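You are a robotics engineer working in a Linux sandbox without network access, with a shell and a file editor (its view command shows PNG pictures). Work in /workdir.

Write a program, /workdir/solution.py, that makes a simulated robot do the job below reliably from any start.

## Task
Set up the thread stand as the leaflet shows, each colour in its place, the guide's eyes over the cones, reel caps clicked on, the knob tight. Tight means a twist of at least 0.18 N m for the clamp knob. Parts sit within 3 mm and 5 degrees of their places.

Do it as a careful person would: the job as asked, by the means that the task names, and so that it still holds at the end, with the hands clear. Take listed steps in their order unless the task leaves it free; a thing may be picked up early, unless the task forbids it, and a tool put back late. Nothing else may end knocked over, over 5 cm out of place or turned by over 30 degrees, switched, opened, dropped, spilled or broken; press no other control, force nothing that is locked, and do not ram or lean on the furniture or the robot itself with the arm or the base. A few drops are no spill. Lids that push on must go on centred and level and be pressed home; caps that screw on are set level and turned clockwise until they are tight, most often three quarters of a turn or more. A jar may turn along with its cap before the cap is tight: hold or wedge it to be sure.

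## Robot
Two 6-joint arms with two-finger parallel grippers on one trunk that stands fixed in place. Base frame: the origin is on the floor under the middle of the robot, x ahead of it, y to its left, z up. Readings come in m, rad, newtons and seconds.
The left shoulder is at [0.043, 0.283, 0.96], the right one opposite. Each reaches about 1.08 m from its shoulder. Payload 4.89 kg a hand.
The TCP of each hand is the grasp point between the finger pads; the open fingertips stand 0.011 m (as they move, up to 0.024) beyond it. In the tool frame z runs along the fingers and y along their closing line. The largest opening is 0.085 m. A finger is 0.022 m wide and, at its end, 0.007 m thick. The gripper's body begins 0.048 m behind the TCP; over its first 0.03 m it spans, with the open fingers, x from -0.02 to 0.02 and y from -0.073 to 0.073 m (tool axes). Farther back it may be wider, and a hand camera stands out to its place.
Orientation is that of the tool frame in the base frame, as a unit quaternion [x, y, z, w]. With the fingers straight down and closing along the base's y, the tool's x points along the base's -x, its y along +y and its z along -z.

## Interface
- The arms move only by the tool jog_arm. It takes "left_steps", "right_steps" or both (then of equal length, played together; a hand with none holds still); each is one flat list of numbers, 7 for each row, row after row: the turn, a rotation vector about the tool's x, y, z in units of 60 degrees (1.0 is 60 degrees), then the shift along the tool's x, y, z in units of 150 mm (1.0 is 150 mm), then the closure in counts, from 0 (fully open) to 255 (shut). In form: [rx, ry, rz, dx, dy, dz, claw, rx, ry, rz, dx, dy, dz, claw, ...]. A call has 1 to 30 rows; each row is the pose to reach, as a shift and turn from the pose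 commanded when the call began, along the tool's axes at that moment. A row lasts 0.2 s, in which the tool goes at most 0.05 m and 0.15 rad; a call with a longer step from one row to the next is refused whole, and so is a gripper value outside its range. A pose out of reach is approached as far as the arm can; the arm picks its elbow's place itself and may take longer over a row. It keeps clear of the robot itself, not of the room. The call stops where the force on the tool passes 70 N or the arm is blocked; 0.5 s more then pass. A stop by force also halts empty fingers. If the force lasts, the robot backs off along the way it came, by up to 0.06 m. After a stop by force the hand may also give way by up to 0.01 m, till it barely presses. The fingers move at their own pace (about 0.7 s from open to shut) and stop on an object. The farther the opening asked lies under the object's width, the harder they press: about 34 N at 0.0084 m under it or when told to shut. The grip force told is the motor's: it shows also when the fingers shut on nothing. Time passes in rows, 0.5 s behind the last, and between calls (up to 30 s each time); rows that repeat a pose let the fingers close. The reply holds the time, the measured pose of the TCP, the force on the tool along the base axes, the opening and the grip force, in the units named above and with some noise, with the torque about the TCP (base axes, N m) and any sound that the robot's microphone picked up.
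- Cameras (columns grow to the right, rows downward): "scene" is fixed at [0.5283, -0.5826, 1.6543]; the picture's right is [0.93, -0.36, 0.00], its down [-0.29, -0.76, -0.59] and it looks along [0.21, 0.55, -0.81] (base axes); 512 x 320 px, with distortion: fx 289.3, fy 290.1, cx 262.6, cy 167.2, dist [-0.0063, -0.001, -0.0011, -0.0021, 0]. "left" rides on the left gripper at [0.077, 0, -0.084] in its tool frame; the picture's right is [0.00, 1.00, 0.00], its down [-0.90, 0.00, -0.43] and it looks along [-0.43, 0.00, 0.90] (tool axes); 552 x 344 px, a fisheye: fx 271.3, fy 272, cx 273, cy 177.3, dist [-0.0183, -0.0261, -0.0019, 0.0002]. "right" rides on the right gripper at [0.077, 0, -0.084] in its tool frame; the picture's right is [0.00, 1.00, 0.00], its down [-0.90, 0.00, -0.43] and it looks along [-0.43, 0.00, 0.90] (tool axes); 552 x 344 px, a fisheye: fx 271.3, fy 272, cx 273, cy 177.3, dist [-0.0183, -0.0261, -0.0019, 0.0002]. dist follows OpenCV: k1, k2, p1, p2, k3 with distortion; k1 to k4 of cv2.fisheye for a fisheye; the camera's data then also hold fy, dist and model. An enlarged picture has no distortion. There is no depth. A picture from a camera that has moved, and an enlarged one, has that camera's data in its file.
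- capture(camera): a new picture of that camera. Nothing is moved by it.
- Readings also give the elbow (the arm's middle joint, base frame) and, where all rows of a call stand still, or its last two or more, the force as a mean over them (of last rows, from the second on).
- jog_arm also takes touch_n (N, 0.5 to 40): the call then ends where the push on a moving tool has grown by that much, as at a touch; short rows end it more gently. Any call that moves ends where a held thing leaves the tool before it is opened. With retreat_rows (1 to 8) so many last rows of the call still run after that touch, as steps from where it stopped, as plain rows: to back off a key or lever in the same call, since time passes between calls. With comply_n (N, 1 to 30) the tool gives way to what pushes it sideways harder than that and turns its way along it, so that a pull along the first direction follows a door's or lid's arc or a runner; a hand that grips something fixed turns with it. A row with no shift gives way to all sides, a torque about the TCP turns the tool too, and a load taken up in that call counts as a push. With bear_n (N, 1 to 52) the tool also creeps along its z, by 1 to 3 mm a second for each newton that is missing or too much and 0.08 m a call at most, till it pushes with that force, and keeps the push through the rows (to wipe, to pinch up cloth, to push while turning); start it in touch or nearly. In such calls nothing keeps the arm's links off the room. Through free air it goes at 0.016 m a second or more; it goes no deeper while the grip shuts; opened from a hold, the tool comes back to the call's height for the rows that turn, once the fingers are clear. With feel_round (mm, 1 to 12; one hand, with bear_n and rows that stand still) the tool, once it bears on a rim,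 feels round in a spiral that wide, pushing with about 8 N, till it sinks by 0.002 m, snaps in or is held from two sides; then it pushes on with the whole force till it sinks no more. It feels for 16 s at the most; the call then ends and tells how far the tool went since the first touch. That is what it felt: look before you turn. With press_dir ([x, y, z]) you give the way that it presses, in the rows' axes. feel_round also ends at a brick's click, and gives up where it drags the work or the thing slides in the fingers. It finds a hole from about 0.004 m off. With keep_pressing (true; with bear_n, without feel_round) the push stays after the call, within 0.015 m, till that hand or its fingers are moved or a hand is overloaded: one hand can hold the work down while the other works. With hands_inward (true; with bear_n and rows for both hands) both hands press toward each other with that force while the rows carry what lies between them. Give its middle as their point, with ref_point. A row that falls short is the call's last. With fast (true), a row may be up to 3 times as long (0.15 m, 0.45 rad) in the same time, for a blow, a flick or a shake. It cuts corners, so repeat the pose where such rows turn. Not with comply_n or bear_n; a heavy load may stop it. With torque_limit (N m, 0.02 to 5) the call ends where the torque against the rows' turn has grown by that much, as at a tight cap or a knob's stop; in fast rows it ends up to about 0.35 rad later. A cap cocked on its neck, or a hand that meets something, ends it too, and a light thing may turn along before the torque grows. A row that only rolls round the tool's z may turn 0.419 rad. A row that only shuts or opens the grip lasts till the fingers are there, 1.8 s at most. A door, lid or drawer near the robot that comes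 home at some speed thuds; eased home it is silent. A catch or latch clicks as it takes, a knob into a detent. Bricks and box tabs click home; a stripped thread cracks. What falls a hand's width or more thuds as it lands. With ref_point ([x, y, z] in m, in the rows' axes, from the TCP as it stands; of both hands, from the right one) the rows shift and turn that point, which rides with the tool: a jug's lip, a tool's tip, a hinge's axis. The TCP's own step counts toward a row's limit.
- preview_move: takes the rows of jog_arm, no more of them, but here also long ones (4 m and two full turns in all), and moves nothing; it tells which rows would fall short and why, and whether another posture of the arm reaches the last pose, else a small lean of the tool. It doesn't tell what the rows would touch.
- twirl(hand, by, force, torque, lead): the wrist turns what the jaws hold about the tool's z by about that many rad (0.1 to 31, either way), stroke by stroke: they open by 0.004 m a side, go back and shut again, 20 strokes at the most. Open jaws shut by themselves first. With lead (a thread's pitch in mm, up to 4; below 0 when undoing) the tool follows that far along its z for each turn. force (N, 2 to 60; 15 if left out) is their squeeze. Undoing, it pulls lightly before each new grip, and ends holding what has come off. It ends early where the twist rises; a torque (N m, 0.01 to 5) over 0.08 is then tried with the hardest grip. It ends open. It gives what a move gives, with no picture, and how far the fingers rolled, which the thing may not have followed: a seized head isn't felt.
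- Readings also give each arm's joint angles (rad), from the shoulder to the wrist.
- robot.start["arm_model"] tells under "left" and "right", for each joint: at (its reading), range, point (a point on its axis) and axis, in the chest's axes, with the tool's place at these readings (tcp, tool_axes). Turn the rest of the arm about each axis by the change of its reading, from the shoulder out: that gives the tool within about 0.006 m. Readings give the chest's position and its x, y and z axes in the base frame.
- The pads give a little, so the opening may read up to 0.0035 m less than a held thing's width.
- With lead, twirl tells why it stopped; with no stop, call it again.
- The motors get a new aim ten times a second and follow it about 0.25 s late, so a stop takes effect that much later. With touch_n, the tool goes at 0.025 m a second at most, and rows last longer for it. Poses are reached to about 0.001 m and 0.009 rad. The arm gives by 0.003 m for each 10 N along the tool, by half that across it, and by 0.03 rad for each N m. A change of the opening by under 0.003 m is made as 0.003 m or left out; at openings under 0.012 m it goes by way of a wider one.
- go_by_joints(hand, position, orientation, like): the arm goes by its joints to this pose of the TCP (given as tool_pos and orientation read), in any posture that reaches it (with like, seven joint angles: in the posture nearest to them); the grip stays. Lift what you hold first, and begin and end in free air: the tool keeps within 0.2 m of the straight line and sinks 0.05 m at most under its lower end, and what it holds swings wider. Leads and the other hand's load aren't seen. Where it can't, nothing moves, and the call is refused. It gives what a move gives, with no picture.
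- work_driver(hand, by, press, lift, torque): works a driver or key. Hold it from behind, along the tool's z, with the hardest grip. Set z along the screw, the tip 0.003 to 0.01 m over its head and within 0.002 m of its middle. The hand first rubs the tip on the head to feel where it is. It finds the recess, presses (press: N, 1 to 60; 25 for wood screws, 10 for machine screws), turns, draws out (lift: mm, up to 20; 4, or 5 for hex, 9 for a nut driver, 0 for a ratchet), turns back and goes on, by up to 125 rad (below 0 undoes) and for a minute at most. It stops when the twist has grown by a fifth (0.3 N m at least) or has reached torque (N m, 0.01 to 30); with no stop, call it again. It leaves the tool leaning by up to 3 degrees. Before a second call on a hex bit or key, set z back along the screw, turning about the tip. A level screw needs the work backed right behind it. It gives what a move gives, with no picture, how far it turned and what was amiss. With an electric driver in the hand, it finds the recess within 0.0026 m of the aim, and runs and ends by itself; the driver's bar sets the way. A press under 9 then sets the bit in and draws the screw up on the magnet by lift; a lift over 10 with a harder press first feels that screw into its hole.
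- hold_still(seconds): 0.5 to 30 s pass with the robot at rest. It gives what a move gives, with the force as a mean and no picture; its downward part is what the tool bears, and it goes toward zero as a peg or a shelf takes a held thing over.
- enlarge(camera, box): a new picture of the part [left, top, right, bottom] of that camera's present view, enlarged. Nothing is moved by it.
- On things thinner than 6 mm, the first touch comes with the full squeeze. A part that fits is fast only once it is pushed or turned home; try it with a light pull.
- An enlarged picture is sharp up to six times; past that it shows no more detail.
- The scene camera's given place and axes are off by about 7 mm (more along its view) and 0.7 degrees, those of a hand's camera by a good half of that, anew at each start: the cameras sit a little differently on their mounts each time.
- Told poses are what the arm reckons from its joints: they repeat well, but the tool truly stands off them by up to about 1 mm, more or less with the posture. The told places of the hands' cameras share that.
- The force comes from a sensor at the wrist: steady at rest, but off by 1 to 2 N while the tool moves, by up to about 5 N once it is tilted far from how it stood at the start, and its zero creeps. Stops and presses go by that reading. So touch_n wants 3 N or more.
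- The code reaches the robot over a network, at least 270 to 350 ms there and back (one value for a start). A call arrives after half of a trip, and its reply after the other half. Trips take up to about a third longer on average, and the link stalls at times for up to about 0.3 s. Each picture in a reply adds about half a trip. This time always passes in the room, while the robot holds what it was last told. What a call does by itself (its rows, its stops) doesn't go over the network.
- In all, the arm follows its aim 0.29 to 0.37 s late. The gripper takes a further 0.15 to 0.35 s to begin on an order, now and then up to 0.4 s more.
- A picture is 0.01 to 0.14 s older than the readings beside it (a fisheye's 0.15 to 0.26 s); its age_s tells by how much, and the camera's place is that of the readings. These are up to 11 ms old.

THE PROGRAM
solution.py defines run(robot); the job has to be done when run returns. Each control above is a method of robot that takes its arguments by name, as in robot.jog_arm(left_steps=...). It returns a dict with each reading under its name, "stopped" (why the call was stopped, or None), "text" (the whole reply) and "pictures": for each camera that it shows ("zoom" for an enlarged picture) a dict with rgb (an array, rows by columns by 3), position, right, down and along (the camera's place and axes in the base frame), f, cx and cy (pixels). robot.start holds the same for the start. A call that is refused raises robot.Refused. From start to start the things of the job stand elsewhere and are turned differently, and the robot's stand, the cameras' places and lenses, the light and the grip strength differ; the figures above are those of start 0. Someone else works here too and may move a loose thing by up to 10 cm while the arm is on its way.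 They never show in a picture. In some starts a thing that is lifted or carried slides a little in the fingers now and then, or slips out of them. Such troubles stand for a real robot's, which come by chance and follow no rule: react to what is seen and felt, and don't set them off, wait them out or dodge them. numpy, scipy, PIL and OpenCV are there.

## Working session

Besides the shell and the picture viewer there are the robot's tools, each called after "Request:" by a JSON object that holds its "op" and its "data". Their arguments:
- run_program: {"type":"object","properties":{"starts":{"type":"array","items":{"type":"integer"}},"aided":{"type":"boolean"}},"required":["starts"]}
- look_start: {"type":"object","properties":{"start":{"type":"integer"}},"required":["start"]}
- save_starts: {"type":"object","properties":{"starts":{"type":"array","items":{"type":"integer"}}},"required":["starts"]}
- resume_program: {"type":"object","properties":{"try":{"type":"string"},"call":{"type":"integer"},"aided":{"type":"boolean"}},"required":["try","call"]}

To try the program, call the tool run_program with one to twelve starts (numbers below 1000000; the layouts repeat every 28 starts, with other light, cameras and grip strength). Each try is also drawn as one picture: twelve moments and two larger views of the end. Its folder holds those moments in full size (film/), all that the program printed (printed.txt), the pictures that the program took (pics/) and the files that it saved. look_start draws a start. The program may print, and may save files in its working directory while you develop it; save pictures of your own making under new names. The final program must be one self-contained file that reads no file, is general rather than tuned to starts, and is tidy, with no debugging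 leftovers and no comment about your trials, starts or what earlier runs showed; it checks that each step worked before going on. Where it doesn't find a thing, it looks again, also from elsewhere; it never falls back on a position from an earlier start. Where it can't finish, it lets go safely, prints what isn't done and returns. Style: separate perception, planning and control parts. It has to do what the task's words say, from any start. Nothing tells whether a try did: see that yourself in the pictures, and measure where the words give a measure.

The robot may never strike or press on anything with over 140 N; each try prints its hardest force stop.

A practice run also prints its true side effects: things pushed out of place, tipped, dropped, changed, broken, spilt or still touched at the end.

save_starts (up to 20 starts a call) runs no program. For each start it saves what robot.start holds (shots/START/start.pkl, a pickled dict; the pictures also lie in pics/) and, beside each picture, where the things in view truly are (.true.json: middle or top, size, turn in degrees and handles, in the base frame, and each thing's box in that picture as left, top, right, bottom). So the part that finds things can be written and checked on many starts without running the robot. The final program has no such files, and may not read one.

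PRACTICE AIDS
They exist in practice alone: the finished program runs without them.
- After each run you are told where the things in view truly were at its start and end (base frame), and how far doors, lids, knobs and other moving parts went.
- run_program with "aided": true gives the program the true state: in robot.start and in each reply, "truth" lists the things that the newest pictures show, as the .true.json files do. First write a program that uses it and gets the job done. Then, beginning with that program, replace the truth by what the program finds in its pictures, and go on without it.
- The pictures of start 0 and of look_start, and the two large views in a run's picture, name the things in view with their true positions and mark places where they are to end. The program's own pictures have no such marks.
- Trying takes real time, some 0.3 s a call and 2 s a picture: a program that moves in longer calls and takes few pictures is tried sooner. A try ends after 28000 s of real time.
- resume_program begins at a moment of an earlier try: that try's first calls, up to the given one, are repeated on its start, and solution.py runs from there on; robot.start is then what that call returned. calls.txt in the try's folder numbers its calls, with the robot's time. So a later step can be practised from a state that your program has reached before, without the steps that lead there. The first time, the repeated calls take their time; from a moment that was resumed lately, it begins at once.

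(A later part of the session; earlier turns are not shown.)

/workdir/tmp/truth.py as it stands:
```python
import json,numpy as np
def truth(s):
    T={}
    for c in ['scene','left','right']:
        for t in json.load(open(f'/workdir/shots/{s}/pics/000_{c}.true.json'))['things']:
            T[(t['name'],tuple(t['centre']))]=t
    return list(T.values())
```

```bash
cd /workdir; cat dev/e_job.py dev/x_debug.py dev/x_exp2.py dev/off.py
```

```text
# ======================================================================================
# The job
# ======================================================================================

OVER_PARTS, OVER_MAST = 0.13, 0.25  # heights over the table that clear the loose parts, and the mast
HOVER = 0.008
MAST_FOOT = PLATE_TOP


@dataclass(eq=False)
class Step:
    """One part's place on the base, and the height at which its foot meets what it goes onto."""
    kind: str
    seat: tuple
    entry: float
    part: Thing = None


def assembly_steps(cones, reels):
    """The leaflet's steps in their order."""
    return ([Step("mast", (*SOCKET, MAST_FOOT), SOCKET_TOP)]
            + [Step("holder", (*pin, PLATE_TOP), CONE_PIN_TOP) for pin in CONE_PINS]
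            + [Step(f"{colour} cone", (*pin, PLATE_TOP + 0.004), CONE_PIN_TOP) for colour, pin in zip(cones, CONE_PINS)]
            + [Step(f"{colour} reel", (*pin, PLATE_TOP), REEL_PIN_TOP) for colour, pin in zip(reels, REEL_PINS)]
            + [Step("cap", (*pin, PLATE_TOP + 0.055), REEL_PIN_TOP) for pin in REEL_PINS]
            + [Step("cushion", (*RING, PLATE_TOP), RING_TOP),
               Step("guide", (*SOCKET, MAST_FOOT + MAST_SHOULDER), MAST_FOOT + MAST_LENGTH),
               Step("knob", (*SOCKET, MAST_FOOT + MAST_SHOULDER + 0.014), MAST_FOOT + MAST_LENGTH)])


class Job:
    def __init__(self, robot):
        self.arms = {hand: Arm(robot, hand) for hand in HANDS}
        self.things = []
        self.mounted = []
        self.busy = None
        JOB.append(self)  # DEV

    def one(self, kind):
        return next(thing for thing in self.things if thing.kind == kind)

    def travel(self, arm, goal, headroom=OVER_MAST, ignore=None):
        things = [thing for thing in self.things if thing is not ignore]
        arm.move(plan_route(arm.body, arm.aim, goal, things, headroom))

    def park(self, arm):
        self.travel(arm, Pose([0.42, SIDE[arm.hand] * 0.5, 1.12], tool_axes(0, 0)))

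    def engage(self, hand):
        """Gives that arm, after the other one has got out of its way."""
        if self.busy not in (None, hand):
            self.park(self.arms[self.busy])
        self.busy = hand
        return self.arms[hand]

    def overview(self):
        views = []
        for hand in sorted(HANDS[::-1], key=lambda hand: hand != self.busy):
            arm = self.engage(hand)
            axes = tool_axes(0, 14 * DEG)
            for aside in (0.14, 0.42):
                self.travel(arm, Pose([0.56, SIDE[hand] * aside, 1.25] - axes @ CAMERA_PLACE, axes))
                views.append(arm.look())
        return views

    def survey(self):
        views = self.overview()
        region = table_top(views)
        mounts = [arm.mount for arm in self.arms.values()]
        pose, _ = next(candidates("base", views, region, 1))
        ways = [Thing("base", Pose(pose.p, yaw_turn(way) @ pose.R)) for way in (0, np.pi)]
        base = max(ways, key=lambda base: sum(base_in_view(base, view).support for view in views))
        note("rough", calibrate(base, views, mounts), base.pose.p, base.pose.yaw / DEG)  # DEV
        self.take_stock(base, views, region)
        for hand in HANDS:
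            arm = self.engage(hand)
            for distance in (0.34, 0.38, 0.42, 0.46):
                goal = within_reach(hand, viewpoint(base.pose.p, distance, -SIDE[hand] * 85 * DEG, 10 * DEG))
                if arm.body.room(goal, skin_of(self.things)) > 0.04:
                    break
            self.travel(arm, goal)
            views.append(arm.look(MEDIUM))
        say("calibrated %.2f" % calibrate(base, views, mounts, self.things[1:]), base.pose.p, "%.1f" % (base.pose.yaw / DEG), mm(mounts[0]), mm(mounts[1]))  # DEV
        self.take_stock(base, views[:4], region)

    def take_stock(self, base, views, region):
        self.things = [base]
        for kind, count in EXPECTED.items():
            if kind != "base":
                self.things += find(kind, count, views, self.things, region)
            if kind == "block":
                self.things.append(Thing("mast", locate_mast(self.one("block"), views, self.things).pose))
        for t in self.things: note("   ", t.kind, t.pose.p, "%.0f" % (t.pose.yaw / DEG))  # DEV

    def move_base(self, pose):
        base = self.one("base")
        shift = pose * base.pose.inverse()
        for thing in [base] + self.mounted:
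            thing.pose = shift * thing.pose

    def take(self, arm, part, plan):
        arm.set_opening(plan.grip.width + SPARE_TO_TAKE)
        over = BOUNDS[part.kind].corners()[:, 2].max() - plan.grip.floor + 0.02
        self.travel(arm, within_reach(arm.hand, (part.pose * plan.take.tool).raised(over)))
        view = arm.look(MEDIUM)
        if part.kind == "mast":
            fit = fit_pose(part, [view], self.things, [0.003, 0.003, 0.001, 0.005, 0.005, 0.03], 0.006)
        else:
            fit = fit_pose(part, [view], self.things, LYING_FLAT[:5] + [0.05 * (part.kind == "guide")], 0.008)
        note("take", part.kind, show(fit, part.pose))  # DEV
        part.pose = fit.pose
        goal = part.pose * plan.take.tool
        arm.move(glide(arm.aim, within_reach(arm.hand, goal.raised(over - 0.012))))
        if arm.feel_to(goal):
            raise Setback("touched on the way down")
        arm.grip(0)
        in_hand = arm.tool.inverse() * part.pose
        in_hand = in_hand.shifted([0, -in_hand.apply([plan.grip.offset, 0, plan.grip.crossing])[1], 0])
        arm.held = Thing(part.kind, in_hand)
        self.things.remove(part)
        arm.follow(glide(arm.aim, arm.aim.raised(0.04 if part.kind == "mast" else 0.02), 0.01))
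        if abs(arm.opening - plan.grip.width) > 0.005:
            raise Setback("missed")

    def put(self, arm, step, part, plan):
        base = self.one("base")
        seat = base.pose * Pose(step.seat)
        rise = step.entry - step.seat[2]
        self.travel(arm, (seat * plan.put.tool).raised(rise + HOVER + 0.006), OVER_PARTS)
        view = arm.look()
        fit = locate_held(arm.held, view, self.things)
        note("held", part.kind, show(fit, view.tool * arm.held.pose), "in tool", mm((view.tool.inverse() * fit.pose).p - arm.held.pose.p))  # DEV
        arm.held.pose = view.tool.inverse() * fit.pose
        held = Thing(part.kind, fit.pose)
        fit = fit_pose(base, [view], self.things + [held], [0.001, 0.001, 0.0007, 0, 0, 0.004])
        note("base", show(fit, base.pose))  # DEV
        self.move_base(fit.pose)
        seat = base.pose * Pose(step.seat)
        if part.kind in ("guide", "knob"):
            mast = self.one("mast")
            fit = fit_pose(mast, [view], self.things + [held], [0.0005, 0.0005, 0.0005, 0.015, 0.015, 0.02])
            note("mast", show(fit, mast.pose), "top", mm(fit.pose.apply([0, 0, 0.2]) - mast.pose.apply([0, 0, 0.2])))  # DEV
        yaw = held.pose.yaw
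        if plan.grip.azimuths:
            yaw = seat.yaw + (np.pi if abs(wrap(yaw - seat.yaw)) > np.pi / 2 else 0)
        seat = Pose(seat.p, yaw_turn(yaw))
        goal = seat * arm.held.pose.inverse()
        arm.move(glide(arm.aim, goal.raised(rise + 0.004), 0.01))
        touched = arm.feel_to(goal.raised(-0.012 if part.kind == "mast" else -0.005), 5.0)
        foot = base.pose.local((arm.tool * arm.held.pose).p)
        say(part.kind, plan.hand, round(plan.lean / DEG), "touched", touched, "foot-seat", mm(foot - step.seat), "F", arm.reading("contact_force"), "open %.4f" % arm.opening)  # DEV
        if foot[2] > step.seat[2] + 0.004:
            down = arm.aim.R.T @ -UP
            arm.follow([arm.aim] * 4, free=False, bear_n=15 if part.kind == "cap" else 10, feel_round=4, press_dir=[float(v) for v in down])
            arm.aim = arm.tool
            foot = base.pose.local((arm.tool * arm.held.pose).p)
            say("   felt: foot-seat", mm(foot - step.seat), "F", arm.reading("contact_force"))  # DEV
            note(arm.reply["text"])  # DEV
        if part.kind == "knob":
            return
        touched = arm.feel_to(arm.aim.raised(-0.015), 22.0 if part.kind == "cap" else 10, 0.002)
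        foot = base.pose.local((arm.tool * arm.held.pose).p)
        say("   pressed", touched, "foot-seat", mm(foot - step.seat), "F", arm.reading("contact_force"), [l for l in arm.reply["text"].split("\n") if "ound" in l or "click" in l])  # DEV
        note(arm.reply["text"])  # DEV
        arm.grip(plan.grip.width + SPARE_TO_LEAVE)
        arm.aim = arm.tool
        arm.held = None
        part.pose = seat
        self.things.append(part)
        self.mounted.append(part)
        over = BOUNDS[part.kind].corners()[:, 2].max() - plan.grip.floor + 0.02
        arm.move([within_reach(arm.hand, pose) for pose in glide(arm.aim, goal.raised(over), 0.015)])
        view = arm.look()
        fit = fit_pose(part, [view], self.things, [0.001, 0.001, 0.004, 0.02, 0.02, 0.02 * bool(plan.grip.azimuths)])
        note("check", show(fit, seat))  # DEV

    def carry_out(self, step):
        base = self.one("base")
        goal = Thing(step.kind, base.pose * Pose(step.seat))
        part = min((t for t in self.things if t.kind == step.kind and t not in self.mounted), key=lambda t: t.pose.p[0])
        plan = plan_transfer(part, goal, (0.04, step.entry - step.seat[2] + HOVER + 0.008), self.things)
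        if not plan:
            raise Setback("no plan")
        note("==", step.kind, plan.hand, plan.lean / DEG, plan.cost, plan.grip)  # DEV
        arm = self.engage(plan.hand)
        self.take(arm, part, plan)
        self.put(arm, step, part, plan)


def run(robot):
    job = Job(robot)
    job.survey()
    for step in assembly_steps(("red", "yellow", "blue"), ("green", "purple")):
        job.carry_out(step)


import pickle, time
np.set_printoptions(precision=4, suppress=True, linewidth=250)
LOG = open("log.txt", "w")
VIEWS = []
def note(*a):
    print(*a, file=LOG, flush=True)
def say(*a):
    print(*a); note(*a)
def keep_view(arm, view):
    VIEWS.append(dict(hand=arm.hand, tool=(view.tool.p, view.tool.R), opening=view.opening, mount=arm.mount.copy(), told=view.told.p,
                      held=arm.held and (arm.held.kind, arm.held.pose.p, arm.held.pose.R),
                      things=[(t.kind, t.pose.p, t.pose.R) for t in JOB[0].things]))
    note("  view", len(VIEWS) - 1, "t", arm.reply.get("t"))
    pickle.dump(VIEWS, open("views.pkl", "wb"))
JOB = []
def mm(v): return np.round(1000 * np.asarray(v), 1)
def show(fit, ref):
    d = ref.inverse() * fit.pose
    return "sup %.2f n %d shift %s turn %s doubt %s" % (fit.support, fit.count, mm(fit.pose.p - ref.p), np.round(turn_vector(fit.pose.R @ ref.R.T) / DEG, 1), mm(fit.doubt))
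def run(robot):
    job = Job(robot); job.survey(); self = job
    steps = assembly_steps(("red", "yellow", "blue"), ("green", "purple"))
    job.carry_out(steps[0]); job.carry_out(steps[-2])
    step = steps[-1]
    base = self.one("base"); part = self.one("knob"); goal = Thing(step.kind, base.pose * Pose(step.seat))
    global LEANS
    near = goal.pose.p[0] < 0.75
    LEANS = [0.0] if near else [35 * DEG, 40 * DEG]
    plan = plan_transfer(part, goal, (0.04, 0.03), self.things); arm = self.engage(plan.hand)
    self.take(arm, part, plan)
    seat = goal.pose; rise = step.entry - step.seat[2]
    ok = [a for a in np.arange(-120, 121, 5) * DEG if Posture(arm.hand, (seat.shifted(0) if 0 else Pose(seat.p)) * plan.grip.tool(a, plan.lean)).holds(0.02)]
    hi, lo = min(max(ok), 80 * DEG), max(min(ok), -80 * DEG); mid = (hi + lo) / 2; hi = min(hi, mid + 45 * DEG); lo = max(lo, mid - 45 * DEG)
    say("lean", plan.lean / DEG, "span", hi / DEG, lo / DEG)
    self.travel(arm, (Pose(seat.p) * plan.grip.tool(hi, plan.lean)).raised(rise + 0.012), OVER_PARTS)
    view = arm.look()
    fit = locate_held(arm.held, view, self.things); say("held", show(fit, view.tool * arm.held.pose))
    guide = self.one("guide")
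    fit = fit_pose(guide, [view], self.things + [Thing("knob", fit.pose)], [0.002, 0.002, 0.001, 0.01, 0.01, 0.03], 0.004); say("guide", show(fit, guide.pose)); guide.pose = fit.pose
    seat = Pose(guide.pose.apply([0, 0, 0.014]), yaw_turn((arm.tool * arm.held.pose).yaw))
    goal = seat * arm.held.pose.inverse()
    arm.move([goal.raised(rise + 0.004)])
    def state(tag):
        F, M = arm.reading("contact_force"), arm.reading("moment")
        say(tag, "foot", mm((arm.tool * arm.held.pose).p - seat.p), "az %.0f" % (azimuth_of(arm.tool) / DEG), "F", F, "Mz %.2f" % (M[2] + np.cross(arm.tool.p - seat.p, F)[2]), "open %.4f" % arm.opening, (arm.reply["stopped"] or "")[:70], [l for l in arm.reply["text"].split("\n") if "heard" in l])
    arm.feel_to(goal, 5.0, 0.002); state("touch")
    if near:
        for i in range(4):
            arm.reply = robot.twirl(hand=arm.hand, by=12.0, force=20.0, torque=0.25, lead=1.0); arm.aim = arm.tool; state("twirl")
            say([l for l in arm.reply["text"].split("\n") if not l.startswith(("left_", "right_", "chest", "t:"))])
            if "twist" in arm.reply["text"] or arm.reply["stopped"]: break
    else:
        axis = Pose(seat.p); span = hi - lo
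        for i in range(16):
            start = arm.aim
            rows = [start.nudged([0, 0, -0.001 * span * k / 12 / (2 * np.pi), 0, 0, -span * k / 12], axis) for k in range(1, 13)]
            stopped = arm.follow(rows, free=False, torque_limit=0.25); state("stroke %d" % i)
            if stopped: break
            arm.grip(0.04); start = arm.aim
            arm.follow([start.nudged([0, 0, 0, 0, 0, span * k / 12], axis) for k in range(1, 13)], free=False)
            arm.grip(0)
        arm.grip(0.04)
    arm.aim = arm.tool; arm.set_opening(0.05); arm.follow([arm.aim]); arm.move([within_reach(arm.hand, arm.aim.raised(0.03))]); arm.held = None
    view = arm.look(MEDIUM)
    fit = fit_pose(Thing("knob", seat), [view], self.things, [0.0005, 0.0005, 0.006, 0, 0, 0], 0.0); say("knob", show(fit, seat))
"""offline helpers"""
import sys,glob,json,re,time,pickle
sys.path.insert(0,'/workdir/tmp')
from truth import truth
for f in sorted(glob.glob('/workdir/dev/[a-e]_*.py')): exec(compile(open(f).read(),f,'exec'))
np.set_printoptions(precision=4,suppress=True,linewidth=170)
CAM_R=np.array([[0,1,0],[-0.9029,0,-0.4299],[-0.4299,0,0.9029]]).T
def load(f,mount=None,opening=0.085):
    j=json.load(open(f[:-4]+'.json')); j['rgb']=cv2.imread(f)[:,:,::-1]
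    v=View(j,None,opening,np.zeros(6) if mount is None else mount); v.tool=v.told*Pose(CAMERA_PLACE,CAM_R).inverse(); v.name=f
    return v
NAMES={'thread stand base':'base','cone holder':'holder','red overlock cone':'red cone','yellow overlock cone':'yellow cone','blue overlock cone':'blue cone','green cotton reel':'green reel','purple cotton reel':'purple reel','pin cushion':'cushion','guide mast':'mast','thread guide':'guide','reel cap':'cap','clamp knob':'knob'}
def true_things(s):
    out=[]
    for t in truth(s%28):
        if t['name'] not in NAMES: continue
        k=NAMES[t['name']]; P=Pose([*t['centre'][:2],t['foot_top_z'][0]],yaw_turn(t['yaw']*DEG))
        if k=='guide': P=P*Pose([0,0.0235,0])
        out.append(Thing(k,P))
        if k=='mast': out.append(Thing('block',P.raised(-0.006)))
    return out
def draw(view,things,others=None,scale=2,crop=None):
    im=(view.rgb[:,:,::-1]*255).astype(np.uint8).copy()
    im[view.open_to_view()<0.5,0]=90
    im=cv2.resize(im,None,fx=scale,fy=scale,interpolation=cv2.INTER_CUBIC)
    for t in things:
        e=EdgeSet.of_thing(view,t,[o for o in (others if others is not None else things) if o is not t])
        if not len(e): continue
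        e.match(t.pose,2.5); ok=(e.found>0.5)&(np.abs(e.misfit(t.pose))<1.5)
        for u,o in zip(e.projected(t.pose)[0],ok):
            cv2.circle(im,tuple(np.round(((u+0.5)*scale-0.5)*8).astype(int)),int(5*scale),(0,255,0) if o else (0,0,255),-1,cv2.LINE_AA,3)
    return im
def sheet(ims,cols,f='/workdir/tmp/g.png'):
    ims=list(ims)
    while len(ims)%cols: ims.append(ims[0]*0)
    cv2.imwrite(f,np.vstack([np.hstack(ims[i:i+cols]) for i in range(0,len(ims),cols)]))
def survey_views(d):
    F=sorted(glob.glob(d+'/pics/*zoom.png')); m={h:np.zeros(6) for h in HANDS}
    return [load(f,m['right' if i in(1,3) else 'left']) for i,f in enumerate(F)],m

def calviews(d):
    s=int(d.split('start')[1]); vs,m=survey_views(d); M,p,R=pickle.load(open(f'/workdir/tmp/cal{s}.pkl','rb'))
    for h in HANDS: m[h][:]=M[h]
    return s,vs
def layout(s):
    T=true_things(s); L=pickle.load(open('/workdir/tmp/leaflets.pkl','rb'))
    T.append(Thing('leaflet',Pose(*L[s]) if s in L else Pose([1.04,0.03,0.742],yaw_turn(-np.pi/2)@turn([np.pi/3,0,0]))))
    return T
def runviews(d):
    F=sorted(glob.glob(d+'/pics/*zoom.png')); V=pickle.load(open(d+'/views.pkl','rb')); out=[]
    F=F[len(F)-len(V):] if len(F)>len(V) else F
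    for f,r in zip(F,V):
        v=load(f,r['mount'].copy(),r['opening']); v.tool=Pose(*r['tool']); v.hand=r['hand']
        v.things=[Thing(k,Pose(p,R)) for k,p,R in r['things']]
        v.held=r['held'] and Thing(r['held'][0],Pose(*r['held'][1:])); out.append(v)
    return out
```

```bash
cd /workdir; cat dev/bundle.py tmp/b1.py tmp/t6.py tmp/t7.py; ls runs runs/012_start0
```

```text
"""joint adjustment of shape parameters, mounts and poses over recorded runs (development only)"""
exec(open('/workdir/dev/off.py').read())
import scipy.sparse as sp, scipy.sparse.linalg as spl, os
class Lines(Brick):
    def __init__(s,L): s.L=L
    def edges(s,eye):
        for a,b in s.L:
            for m in(1,-1): yield line(np.array(a)*[1,m,1],np.array(b)*[1,m,1],0.0007)
PAR={
'fingers':(dict(g1=.0425,g2=.0425,t3=.0095,a1=-.011,t2=.0105,a3=.0095),lambda p:[Lines([((p['a1'],p['g1'],-.022),(p['a1'],p['g1'],.003)),((-.005,p['g2'],p['t2']),(.006,p['g2'],p['t2'])),((p['a3'],.0435,p['t3']),(p['a3'],.0485,p['t3']))])]),
'base':(dict(hx=.14,hy=.078,top=.014,corner=.021,ease=.002,sy=.058,st=.040,shx=.0166,shy=.0106,cy=.007,cx=.09,ct=.083,cr=.003,ry=-.053,r0=-.1,r1=-.045,rt=.079,rr=.0025),
  lambda p:[Slab(p['hx'],p['hy'],p['top'],p['corner'],p['ease']),Brick(both(.014),p['sy']+np.array(both(.011)),(.014,p['st']),hole=(p['shx'],p['shy'])),Round(.025,(.014,.021),at=RING)]+[Round(p['cr'],(.014,p['ct']),'t',(x*p['cx'],p['cy'])) for x in(-1,0,1)]+[Round(p['rr'],(.014,p['rt']),'t',(x,p['ry'])) for x in(p['r0'],p['r1'])]),
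'holder':(dict(rf=.028,zf0=0.,zf=.004,r0=.018,r1=.0112,rn=.011,top=.0495),lambda p:[Round(p['rf'],(p['zf0'],p['zf']),'ft'),Round((p['r0'],p['r1']),(.004,.036),'w'),Round(p['rn'],(.036,p['top']),'wt')]),
'cone':(dict(rf=.0275,zf0=0.,r0=.029,r1=.0215,rn=.012,top=.1115,bore=.0077),lambda p:[Round(p['rf'],(p['zf0'],.004),'f'),Round((p['r0'],p['r1']),(.006,.092),'w'),Round((.0215,.018),(.092,.0965)),Round(p['rn'],(.0965,p['top']),'wt',bore=p['bore'])]),
'reel':(dict(rf=.0152,zf0=0.,r=.0141,rt=.0152,top=.055),lambda p:[Round(p['rf'],(p['zf0'],.0035),'f'),Round(p['r'],(.0035,.0515),'w'),Round(p['rt'],(.0515,p['top']),'t')]),
'cap':(dict(rf=.014,zf0=0.,zf=.0025,rn=.0075,top=.0155),lambda p:[Round(p['rf'],(p['zf0'],p['zf']),'ft'),Round(p['rn'],(.0025,p['top']),'wt')]),
'cushion':(dict(r=.02,z0=0.,z1=.022,d0=.0195,d1=.017),lambda p:[Round(p['r'],(p['z0'],p['z1']),'fwt'),Round((p['d0'],p['d1']),(.022,.029),'w'),Round((.017,.011),(.029,.036))]),
'knob':(dict(rs=.0085,z0=0.,r=.0142,z1=.014,top=.0245),lambda p:[Round(p['rs'],(p['z0'],.014),'fw'),Round(p['r'],(p['z1'],p['top']),'fwt')]),
'block':(dict(hx=.04,hy=.035,top=.032,corner=.004,ease=.004),lambda p:[Slab(p['hx'],p['hy'],p['top'],p['corner'],p['ease'])]),
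'guide':(dict(hx=.105,hy=.009,top=.014,ease=.0015,h0=.0116,h1=.0076,ht=.014,ey=-.05,er=.006,ez=.0075),lambda p:[Slab(p['hx'],p['hy'],p['top'],.0015,p['ease']),Brick(both(.007),both(.005),(.013,p['ht']),hole=(p['h0'],p['h1']))]+[Brick(x+np.array(both(.001)),(-.044,-.009),(.006,.008)) for x,_ in CONE_PINS]+[Round(p['er'],(.0065,p['ez']),'t',(x,p['ey'])) for x,_ in CONE_PINS]),
'mast':(dict(hx=.008,hy=.005,z0=0.,sh=.18,tx=.0055,ty=.0035,tt=.1925,r=.003),lambda p:[Brick(both(p['hx']),both(p['hy']),(p['z0'],p['sh']),'fwt'),Brick(both(p['tx']),both(p['ty']),(.18,p['tt']),'wt'),Round(p['r'],(.1925,.204),'w')]),
}
if os.path.exists('/workdir/tmp/par.pkl'):
    for k,v in pickle.load(open('/workdir/tmp/par.pkl','rb')).items(): PAR[k][0].update({a:b for a,b in v.items() if a in PAR[k][0]})
START={k:dict(v[0]) for k,v in PAR.items()}
fam=lambda k:k.split()[-1]
def install():
    for k in list(SHAPES):
        if fam(k) in PAR and k!='fingers': SHAPES[k]=PAR[fam(k)][1](PAR[fam(k)][0])
def pts(solids,eye):
    p,d=zip(*(e for s in solids for e in s.edges(eye))); return np.vstack(p),np.vstack(d)
class Var:
    def __init__(s,sigma,x=None): s.sigma=np.array(sigma,float); s.x=np.zeros(len(s.sigma)) if x is None else x; s.i=None
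class Obs:
    """one thing in one view. pose(): world pose from vars"""
    def __init__(s,view,kind,pose,vars_,others=lambda:[]): s.view,s.kind,s.pose,s.vars,s.others=view,kind,pose,vars_,others
    def prepare(s,reach):
        v=s.view; P=s.pose(); s.eye=P.local(v.camera.p); f=fam(s.kind)
        p,d=pts(PAR[f][1](PAR[f][0]),s.eye)
        if f=='fingers':
            u=v.project(P.apply(p)); s.seen=((u>8)&(u<v.size-9)).all(1)
        else: s.seen=v.sees(P.apply(p),[Thing(s.kind,P)]+s.others())
        s.e=EdgeSet.__new__(EdgeSet); s.e.view,s.e.points,s.e.directions=v,p[s.seen],d[s.seen]
        if s.seen.sum()<6: return False
        s.e.match(P,reach); return True
def solve(obs,reaches,free_shapes,shape_sigma=0.001,verbose=True):
    for reach in reaches:
        install(); use=[o for o in obs if o.prepare(reach)]
        V=[]; n=0
        for o in use:
            for v in o.vars: v.i=None
        for o in use:
            for v in o.vars:
                if v.i is None: v.i=n; n+=len(v.x); V.append(v)
        S={}
        for f in free_shapes:
            for a in PAR[f][0]: S[f,a]=n; n+=1
        rows=[];R=[];W=[]; built={}
        for (f,a) in S:
            q=dict(PAR[f][0]); q[a]+=1e-6; built[f,a]=PAR[f][1](q)
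        for o in use:
            P=o.pose(); r=o.e.misfit(P); cols=[];J=[]
            for v in o.vars:
                for j in np.flatnonzero(v.sigma):
                    v.x[j]+=1e-6; J.append((o.e.misfit(o.pose())-r)/1e-6); v.x[j]-=1e-6; cols.append(v.i+j)
            keep=o.e.points
            for (f,a),c in S.items():
                if f==fam(o.kind):
                    p=pts(built[f,a],o.eye)[0]
                    if len(p)==len(o.seen):
                        o.e.points=p[o.seen]; d=(o.e.misfit(P)-r)/1e-6
                        if np.abs(d).max()<1e5: J.append(d); cols.append(c)
            o.e.points=keep; J=np.array(J).T
            rows.append(sp.csr_matrix((J.ravel(),(np.repeat(np.arange(len(r)),len(cols)),np.tile(cols,len(r)))),shape=(len(r),n))); R.append(r); W.append(o.e.found)
        J=sp.vstack(rows).tocsr(); r=np.concatenate(R); w=np.concatenate(W); pri=np.zeros(n); x0=np.zeros(n)
        for v in V: pri[v.i:v.i+len(v.x)]=1/np.maximum(v.sigma,1e-9)**2; x0[v.i:v.i+len(v.x)]=v.x
        for (f,a),c in S.items(): pri[c]=shape_sigma**-2; x0[c]=PAR[f][0][a]-START[f][a]
        dx=np.zeros(n)
        for _ in range(5):
            rr=r+J@dx; ww=w/(1+(rr/(0.5*reach))**2)**2; N=(J.T@sp.diags(ww)@J+sp.diags(pri)).tocsc()
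            dx-=spl.spsolve(N,J.T@(ww*rr)+pri*(x0+dx))
        for v in V: v.x+=dx[v.i:v.i+len(v.x)]
        for (f,a),c in S.items(): PAR[f][0][a]+=dx[c]
        rr=r+J@dx
        if verbose: print('reach',reach,'obs',len(use),'median|r| %.3f'%np.median(np.abs(rr[w>.5])),flush=True)
    lu=spl.splu(N)
    for f in free_shapes:
        print(f,' '.join('%s=%.2f(%.2f)'%(a,1000*b,1000*np.sqrt(lu.solve(np.eye(n)[S[f,a]])[S[f,a]])) for a,b in PAR[f][0].items()))
    install(); return use
def save(): pickle.dump({k:v[0] for k,v in PAR.items()},open('/workdir/tmp/par.pkl','wb'))
def world_obs(v,thing,var,things):
    """thing standing in the world; the view's told pose has its own small error"""
    p0=thing.pose
    return Obs(v,thing.kind,lambda:p0.nudged(var.x,Pose(p0.p)).nudged(v.err.x,Pose(v.tool.p)),[var,v.err,v.mvar],lambda:[t for t in things if t is not thing])
exec(open('/workdir/dev/bundle.py').read())
obs=[];runs=[]
for d in sorted(glob.glob('runs/01[01]_start*'))+['runs/012_start0','runs/012_start2']:
    s=int(d.split('start')[1]); T=true_things(s); b=[t for t in T if t.kind=='base'][0]
    if '012' in d:
        va=runviews(d); vs=va[:12]; M={h:[v for v in va[12:] if v.hand==h][0].mount.copy() for h in HANDS}
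    else:
        _,vs=calviews(d); M={'left':vs[0].mount,'right':vs[1].mount}
        for i,v in enumerate(vs): v.hand='right' if i in(1,3) else 'left'
    MV={h:Var([.005]*3+[.007]*3,M[h]) for h in HANDS}; bv=Var([.002,.002,.0004,0,0,.01])
    for v in vs:
        v.mount=M[v.hand]; v.mvar=MV[v.hand]; v.err=Var([.0004]*3+[.0007]*3)
        obs.append(world_obs(v,b,bv,T)); obs.append(Obs(v,'fingers',lambda v=v:v.tool,[v.mvar]))
    runs.append((d,M,{h:M[h].copy() for h in HANDS},bv,vs))
solve(obs,(12,8,4),[]); use=solve(obs,(4,3,2,2),['fingers','base'])
for d,M,M0,bv,vs in runs: print(d[5:],*[np.round(1000*x,1) for x in(M['left'],M['left']-M0['left'],M['right'],bv.x[[0,1,2,5]])])
print('mean mount',np.round(1000*np.mean([r[1][h] for r in runs for h in HANDS],0),1),'sd',np.round(1000*np.std([r[1][h] for r in runs for h in HANDS],0),1))
print('view err sd',np.round(1000*np.std([v.err.x for r in runs for v in r[4]],0),2))
print('finger res',np.median([np.median(np.abs(o.e.misfit(o.pose()))) for o in use if o.kind=='fingers']))
save(); pickle.dump({r[0]:r[1] for r in runs},open('tmp/mounts.pkl','wb'))
exec(open('/workdir/dev/off.py').read())
steps=[('mast',(*SOCKET,.013),.042)]+[('holder',(*p,.013),.084) for p in CONE_PINS]+[(c+' cone',(*p,.017),.084) for c,p in zip(('red','yellow','blue'),CONE_PINS)]+[(c+' reel',(*p,.013),.08) for c,p in zip(('green','purple'),REEL_PINS)]+[('cap',(*p,.068),.08) for p in REEL_PINS]+[('cushion',(*RING,.013),.021),('guide',(*SOCKET,.193),.218),('knob',(*SOCKET,.207),.218)]
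for s in range(int(sys.argv[1]),int(sys.argv[2])):
    T=layout(s); base=[t for t in T if t.kind=='base'][0]; done=set(); out=[]; t0=time.time()
    for k,at,entry in steps:
        part=[t for t in T if t.kind==k and t not in done][0]
        goal=Thing(k,base.pose*Pose(at))
        p=plan_transfer(part,goal,(0.04 if k=='mast' else 0.03,entry-at[2]+0.012),T)
        out.append('%s:%s'%(k[:3],'NONE' if not p else '%s%d/%.1f'%(p.hand[0].upper(),round(p.lean/DEG),p.cost)))
        part.pose=goal.pose; done.add(part)
    print(s,' '.join(out),'%.0fs'%(time.time()-t0),flush=True)
exec(open('/workdir/dev/off.py').read())
vs=[v for v in runviews(sys.argv[1]) if v.held]; ims=[]
for v in [vs[int(i)] for i in sys.argv[2:]]:
    f=locate_held(v.held,v,v.things); T=v.things+[Thing(v.held.kind,f.pose)]
    ims.append(draw(v,[t for t in T if t.kind in('base',v.held.kind,'mast')],T,scale=1.25)[::-1,::-1])
sheet(ims,3)
runs:
002_start1
004_start0
005_start0
006_start0
007_start0
008_start0
009_start0
010_start1
010_start2
010_start3
010_start8
011_start12
011_start13
011_start15
011_start20
011_start22
011_start27
011_start4
011_start6
011_start7
011_start9
012_start0
012_start2
013_start2
013_start4
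013_start7
014_start2
014_start4

runs/012_start0:
calls.txt
film
film.png
log.txt
pics
printed.txt
solution.py
views.pkl
```

View /workdir/start0/pics/000_scene.png

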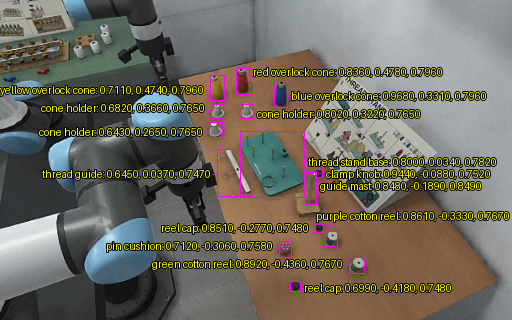

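```bash
cd /workdir; grep -v "jog\|view\|^left_\|^right_\|^chest\|^t:" runs/012_start0/log.txt | cut -c1-220 | head -150
```

```text
rough 0.90382975 [0.7966 0.0322 0.7366] -86.16375137489112
    base [0.7966 0.0322 0.7366] -86
    leaflet [ 0.9988 -0.0959  0.741 ] -83
    block [ 0.8374 -0.1936  0.7393] -14
    mast [ 0.8428 -0.1903  0.7431] 77
    guide [0.6635 0.0371 0.738 ] -86
    red cone [0.8312 0.4754 0.7382] 0
    yellow cone [0.7061 0.4717 0.7384] 0
    blue cone [0.964  0.3295 0.7397] 0
    green reel [ 0.8859 -0.4372  0.7389] 0
    purple reel [ 0.8558 -0.3348  0.7375] 0
    holder [0.638  0.2636 0.7391] 0
    holder [0.6773 0.3643 0.7393] 0
    holder [0.7974 0.3198 0.7382] 0
    cushion [ 0.7071 -0.3079  0.7398] 0
    knob [ 0.9379 -0.0894  0.7362] 0
    cap [ 0.6942 -0.4194  0.7394] 0
    cap [ 0.8456 -0.2786  0.738 ] 0
calibrated 0.90 [0.7998 0.0332 0.7407] -86.1 [ 2.5  5.7 -5.9 -1.1  7.2 -6.8] [-1.7 -0.8  4.3 -6.  -2.8  2.4]
    base [0.7998 0.0332 0.7407] -86
    leaflet [ 1.0025 -0.0946  0.7446] -83
    block [ 0.8423 -0.1946  0.7395] -14
    mast [ 0.846  -0.1893  0.7458] 77
    guide [0.6673 0.0377 0.7402] -86
    red cone [0.8349 0.4763 0.7396] 0
    yellow cone [0.7095 0.4725 0.7398] 0
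    blue cone [0.9669 0.3302 0.7412] 0
    green reel [ 0.8912 -0.436   0.7397] 0
    purple reel [ 0.8596 -0.3335  0.74  ] 0
    holder [0.6416 0.2641 0.7408] 0
    holder [0.681  0.3649 0.7405] 0
    holder [0.801  0.3205 0.7407] 0
    cushion [ 0.7115 -0.3071  0.7408] 0
    knob [ 0.9421 -0.0886  0.7388] 0
    cap [ 0.6991 -0.4183  0.7398] 0
    cap [ 0.8501 -0.2776  0.74  ] 0
== mast right 14.999999999999998 0.7819567845398426 Grip(width=0.016, floor=0.148, crossing=0.168, azimuths=(1.5707963267948966, -1.5707963267948966), offset=0.0, cost=0.3)
take mast sup 0.86 n 96 shift [1.1 0.1 0.4] turn [-0.1 -0.1  0.1] doubt [ 0.9  0.3  0.7  1.6  4.3 15.5]
held mast sup 0.86 n 72 shift [-0.  -0.8  0.1] turn [ 0. -0.  0.] doubt [ 0.7  0.8  0.1  2.6  7.4 14.8] in tool [ 0.1 -0.8 -0.1]
base sup 0.92 n 127 shift [ 0.6  0.1 -0.3] turn [0. 0. 0.] doubt [0.1 0.1 0.2 0.  0.  1.3]
mast right 15 touched True foot-seat [-0.1  0.1  0.9] F [ 0.1 -1.8  0.8] open 0.0160
   pressed True foot-seat [-0.2  0.1  0.9] F [ 0.2 -2.1  1.4] []
right joints allow a turn about the tool's z of: [2.618, -3.316]
stopped in row 6 (right hand): the force on the tool changed by as much as was asked; the commanded pose now lies on the row's line, as far along as the tool got
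check sup 0.89 n 99 shift [0.  0.1 0.9] turn [-0.1 -0.1  0.3] doubt [ 0.9  0.3  1.4  1.9  7.4 15.6]
== holder left 0.0 0.6675342448028945 Grip(width=0.022, floor=0.0365, crossing=0.047, azimuths=None, offset=0.0, cost=0.0)
take holder sup 0.78 n 109 shift [ 0.3 -0.1 -0.4] turn [0. 0. 0.] doubt [0.2 0.1 0.3 0.  0.  0. ]
held holder sup 0.84 n 58 shift [ 0.3 -1.7 -2. ] turn [-0.2  0.3  0. ] doubt [0.4 0.6 0.2 5.1 8.  8.1] in tool [-0.8 -1.5  2. ]
base sup 0.85 n 120 shift [-0.9 -0.6  0.6] turn [0. 0. 0.] doubt [0.1 0.1 0.2 0.  0.  1.3]
holder left 0 touched True foot-seat [-0.3  0.6 65.8] F [ 0.5  0.6 -0.8] open 0.0207
   felt: foot-seat [-0.3  1.8 -1.7] F [ 0.7 -0.2  0. ]
left joints allow a turn about the tool's z of: [2.967, -3.142]
the left tool went since the first touch: [0.0007, 0.0004, -0.0006]
stopped in row 4 (left hand): it sank and bears again, or is held from two sides; the commanded pose is now the measured one
   pressed True foot-seat [-0.1  1.6 -1.7] F [ 0.7 -0.1  0. ] []
left joints allow a turn about the tool's z of: [2.967, -3.142]
stopped in row 5 (left hand): the force on the tool changed by as much as was asked; the commanded pose now lies on the row's line, as far along as the tool got
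check sup 0.92 n 107 shift [0.9 0.6 0.4] turn [-0.3 -0.7  0. ] doubt [0.2 0.1 0.6 3.9 5.2 0. ]
== holder left -5.0 0.7413342389039731 Grip(width=0.022, floor=0.0365, crossing=0.047, azimuths=None, offset=0.0, cost=0.0)
take holder sup 0.85 n 107 shift [ 0.4  0.1 -0.3] turn [0. 0. 0.] doubt [0.1 0.1 0.4 0.  0.  0. ]
held holder sup 0.83 n 55 shift [-2.7 -2.2 -2.7] turn [-0.2  0.3  0. ] doubt [ 0.7  0.9  0.3  6.   8.  11.8] in tool [-3.7 -0.3  2.4]
base sup 0.79 n 114 shift [-0.5  0.4  0.4] turn [0. 0. 0.] doubt [0.1 0.2 0.3 0.  0.  1.4]
holder left -5 touched False foot-seat [ 0.3  0.4 -3.1] F [0.4 1.2 2.7] open 0.0207
   pressed True foot-seat [ 0.4  0.4 -3.1] F [ 1.2  1.  -0.1] []
left joints allow a turn about the tool's z of: [0.873, -5.061]
stopped in row 5 (left hand): the force on the tool changed by as much as was asked; the commanded pose now lies on the row's line, as far along as the tool got
check sup 0.73 n 100 shift [1.1 0.9 0. ] turn [ 0.3 -0.1 -0. ] doubt [0.2 0.2 0.7 6.6 5.8 0. ]
== holder left 5.0 0.7079618590643071 Grip(width=0.022, floor=0.0365, crossing=0.047, azimuths=None, offset=0.0, cost=0.0)
take holder sup 0.77 n 109 shift [ 0.3 -0.1 -0.4] turn [0. 0. 0.] doubt [0.2 0.1 0.3 0.  0.  0. ]
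held holder sup 0.86 n 66 shift [-0.5 -1.3  0.5] turn [-0.6 -0.4 -0. ] doubt [0.4 0.5 0.2 4.9 8.  7.3] in tool [ 0.1 -1.4 -0.5]
base sup 0.87 n 96 shift [ 0.3 -0.2 -0. ] turn [ 0.  0. -0.] doubt [0.1 0.2 0.2 0.  0.  1.3]
holder left 5 touched True foot-seat [-0.5 -0.1  7.5] F [ 1.4  1.3 -0.9] open 0.0221
   felt: foot-seat [-1.5  2.  -0.1] F [-11.2  -3.8   7.5]
left joints allow a turn about the tool's z of: [3.142, -2.967]
the left tool went since the first touch: [0.0024, 0.0026, -0.0006]
   pressed True foot-seat [-1.3  2.1 -0.1] F [-3.   1.5  2.1] []
left joints allow a turn about the tool's z of: [3.142, -2.967]
stopped in row 5 (left hand): the force on the tool changed by as much as was asked; the commanded pose now lies on the row's line, as far along as the tool got
check sup 0.85 n 107 shift [2.6 1.9 0.8] turn [-0.2 -0.7 -0. ] doubt [0.3 0.1 0.5 3.9 5.5 0. ]
== red cone left 0.0 9.926553416341369e-05 Grip(width=0.024, floor=0.098, crossing=0.109, azimuths=None, offset=0.0, cost=0.0)
take red cone sup 0.93 n 115 shift [0.7 0.4 0.8] turn [0. 0. 0.] doubt [0.2 0.1 0.4 0.  0.  0. ]
held red cone sup 0.85 n 87 shift [ 1.3 -1.   2.9] turn [ 0.  -1.3  0. ] doubt [0.4 0.5 0.1 2.4 8.  3.8] in tool [-1.5 -0.6 -2.9]
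base sup 0.83 n 141 shift [ 0.6  1.7 -0.2] turn [0.  0.  0.3] doubt [0.1 0.2 0.3 0.  0.  1.4]
red cone left 0 touched True foot-seat [-0.1  0.7  3.4] F [0.8 0.4 0.5] open 0.0241
   pressed True foot-seat [-0.   0.7  3.3] F [0.2 0.5 0.8] []
left joints allow a turn about the tool's z of: [2.967, -3.142]
stopped in row 5 (left hand): the force on the tool changed by as much as was asked; the commanded pose now lies on the row's line, as far along as the tool got
check sup 0.98 n 115 shift [0.3 0.1 0.9] turn [-0.2 -0.7 -0. ] doubt [0.3 0.2 0.6 2.4 3.6 0. ]
== yellow cone left 10.0 0.12809926512981484 Grip(width=0.024, floor=0.098, crossing=0.109, azimuths=None, offset=0.0, cost=0.0)
take yellow cone sup 0.91 n 119 shift [1.  0.6 0.5] turn [0. 0. 0.] doubt [0.2 0.1 0.3 0.  0.  0. ]
held yellow cone sup 0.82 n 93 shift [ 2.  -1.3  1.5] turn [-0.3 -1.5 -0. ] doubt [0.4 0.5 0.2 2.8 7.9 4.3] in tool [-2.4 -1.1 -1.1]
base sup 0.93 n 115 shift [0.4 0.2 0.3] turn [0.  0.  0.1] doubt [0.1 0.1 0.3 0.  0.  1.2]
yellow cone left 10 touched True foot-seat [0.2 1.1 1.6] F [1.6 0.6 0.8] open 0.0235
   pressed True foot-seat [0.5 0.9 1.6] F [0.6 0.3 1.7] []
left joints allow a turn about the tool's z of: [3.142, -2.793]
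stopped in row 6 (left hand): the force on the tool changed by as much as was asked; the commanded pose now lies on the row's line, as far along as the tool got
check sup 0.94 n 119 shift [0.5 0.  0.6] turn [-0.1 -1.  -0. ] doubt [0.3 0.2 0.6 2.2 4.  0. ]
== blue cone left 10.0 0.12759323071082776 Grip(width=0.024, floor=0.098, crossing=0.109, azimuths=None, offset=0.0, cost=0.0)
take blue cone sup 0.89 n 119 shift [-0.4 -0.1  0.5] turn [0. 0. 0.] doubt [0.3 0.1 0.3 0.  0.  0. ]
held blue cone sup 0.85 n 91 shift [ 2.8 -2.2  1.4] turn [-0.6 -1.9 -0. ] doubt [0.4 0.6 0.1 2.7 7.9 4.2] in tool [-3.6 -0.8 -0.7]
base sup 0.89 n 72 shift [-0.2 -0.3  0. ] turn [0. 0. 0.] doubt [0.1 0.2 0.3 0.  0.  1.7]
blue cone left 10 touched True foot-seat [0.5 1.8 2.8] F [0.2 0.1 0.4] open 0.0235
   pressed True foot-seat [0.5 1.6 2.8] F [ 1.5 -0.6  0.7] []
left joints allow a turn about the tool's z of: [2.967, -2.967]
stopped in row 6 (left hand): the force on the tool changed by as much as was asked; the commanded pose now lies on the row's line, as far along as the tool got
check sup 0.96 n 118 shift [ 1.6 -0.3  0.2] turn [-0.7 -1.1  0. ] doubt [0.3 0.2 0.6 2.7 3.8 0. ]
== green reel right 5.0 0.1269004441227245 Grip(width=0.03, floor=0.035, crossing=0.048, azimuths=None, offset=0.0, cost=0.0)
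take green reel sup 0.89 n 88 shift [ 1.5 -0.5 -1. ] turn [0. 0. 0.] doubt [0.2 0.1 0.3 0.  0.  0. ]
held green reel sup 0.93 n 57 shift [-0.8 -0.4  0.2] turn [-0.   0.4  0. ] doubt [0.3 0.4 0.2 4.7 8.  4.6] in tool [ 0.6 -0.7 -0.3]
base sup 0.95 n 77 shift [ 0.6  1.1 -0.8] turn [0.  0.  0.1] doubt [0.2 0.2 0.3 0.  0.  1.7]
green reel right 5 touched True foot-seat [ 0.4  0.7 -0.8] F [ 0.7 -0.7  1. ] open 0.0300
   pressed True foot-seat [ 0.4  0.7 -0.8] F [ 0.3 -1.   0.9] []
right joints allow a turn about the tool's z of: [1.92, -4.014]
stopped in row 5 (right hand): the force on the tool changed by as much as was asked; the commanded pose now lies on the row's line, as far along as the tool got
check sup 1.00 n 87 shift [ 0.7 -0.3  1.8] turn [-1.3 -2.6 -0. ] doubt [0.3 0.2 0.5 4.1 5.1 0. ]
== purple reel right 0.0 2.5597938691065525 Grip(width=0.03, floor=0.035, crossing=0.048, azimuths=None, offset=0.0, cost=0.0)
take purple reel sup 0.85 n 85 shift [ 1.4 -0.2 -1.2] turn [0. 0. 0.] doubt [0.2 0.1 0.4 0.  0.  0. ]
held purple reel sup 1.00 n 54 shift [-0.5 -0.8  3. ] turn [ 0.1 -2.9  0. ] doubt [0.3 0.4 0.1 4.2 8.  4.4] in tool [ 0.5 -0.7 -3. ]
base sup 0.98 n 69 shift [ 0.2 -0.2 -0.1] turn [0. 0. 0.] doubt [0.1 0.2 0.2 0.  0.  1.5]
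purple reel right 0 touched True foot-seat [ 0.3 -1.   2.4] F [-0.6 -0.6  0.7] open 0.0297
   pressed True foot-seat [ 0.2 -0.9  2.4] F [-0.2 -0.4  0.9] []
right joints allow a turn about the tool's z of: [2.618, -3.316]
stopped in row 5 (right hand): the force on the tool changed by as much as was asked; the commanded pose now lies on the row's line, as far along as the tool got
check sup 0.98 n 84 shift [0.8 0.  0.8] turn [ 0.1 -2.  -0. ] doubt [0.3 0.2 0.6 3.9 5.2 0. ]
== cap right 0.0 1.5843331487427788 Grip(width=0.015, floor=0.0037, crossing=0.014, azimuths=None, offset=0.0, cost=0.0)
take cap sup 0.79 n 80 shift [-0.3 -0.4 -0.4] turn [0. 0. 0.] doubt [0.2 0.1 0.5 0.  0.  0. ]
held cap sup 0.93 n 18 shift [ 2.7 -0.6 -3.5] turn [-0.2 -1.5 -0. ] doubt [ 0.7  1.   0.3  8.   8.  22.8] in tool [-2.7 -0.3  3.6]
base sup 0.98 n 52 shift [-0.1  0.1 -0.4] turn [0. 0. 0.] doubt [0.2 0.2 0.3 0.  0.  1.8]
cap right 0 touched True foot-seat [-0.2  2.1  6.6] F [ 0.5 -0.9  0.2] open 0.0148
   felt: foot-seat [ 0.3  3.3 -3. ] F [ 1.3 -1.3  1.4]
right joints allow a turn about the tool's z of: [2.443, -3.665]
the right tool went since the first touch: [0.001, -0.0002, -0.0091]
heard: snap
stopped in row 4 (right hand): it sank and bears again, or is held from two sides; the commanded pose is now the measured one
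   pressed True foot-seat [ 0.2  3.3 -3. ] F [ 0.  -1.5  1.3] []
right joints allow a turn about the tool's z of: [2.443, -3.665]
stopped in row 8 (right hand): the force on the tool changed by as much as was asked; the commanded pose now lies on the row's line, as far along as the tool got
check sup 0.88 n 81 shift [ 0.9 -0.1 -0.2] turn [ 0.1 -1.  -0. ] doubt [ 0.4  0.1  0.8 11.9 12.6  0. ]
== cap right 0.0 1.5822728914572635 Grip(width=0.015, floor=0.0037, crossing=0.014, azimuths=None, offset=0.0, cost=0.0)
take cap sup 0.73 n 82 shift [ 0.7  0.3 -0.8] turn [0. 0. 0.] doubt [0.1 0.2 0.5 0.  0.  0. ]
held cap sup 0.91 n 20 shift [ 1.3 -0.3 -3.3] turn [ 0.8  7.7 -0. ] doubt [ 0.6  0.9  0.4  8.   8.  24.6] in tool [-1.4 -0.1  3.3]
base sup 1.00 n 60 shift [-0.3  0.2  0.2] turn [0. 0. 0.] doubt [0.1 0.2 0.2 0.  0.  1.5]
cap right 0 touched True foot-seat [0.1 1.6 5.8] F [ 1.8 -1.3  0.3] open 0.0148
   felt: foot-seat [ 0.2  3.5 -3. ] F [ 0.5 -1.7  1.7]
right joints allow a turn about the tool's z of: [2.443, -3.665]
the right tool went since the first touch: [0.0024, -0.0004, -0.0089]
heard: snap
stopped in row 4 (right hand): it sank and bears again, or is held from two sides; the commanded pose is now the measured one
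   pressed True foot-seat [ 0.2  3.6 -2.9] F [ 0.4 -0.8  1.4] []
right joints allow a turn about the tool's z of: [2.443, -3.665]
```

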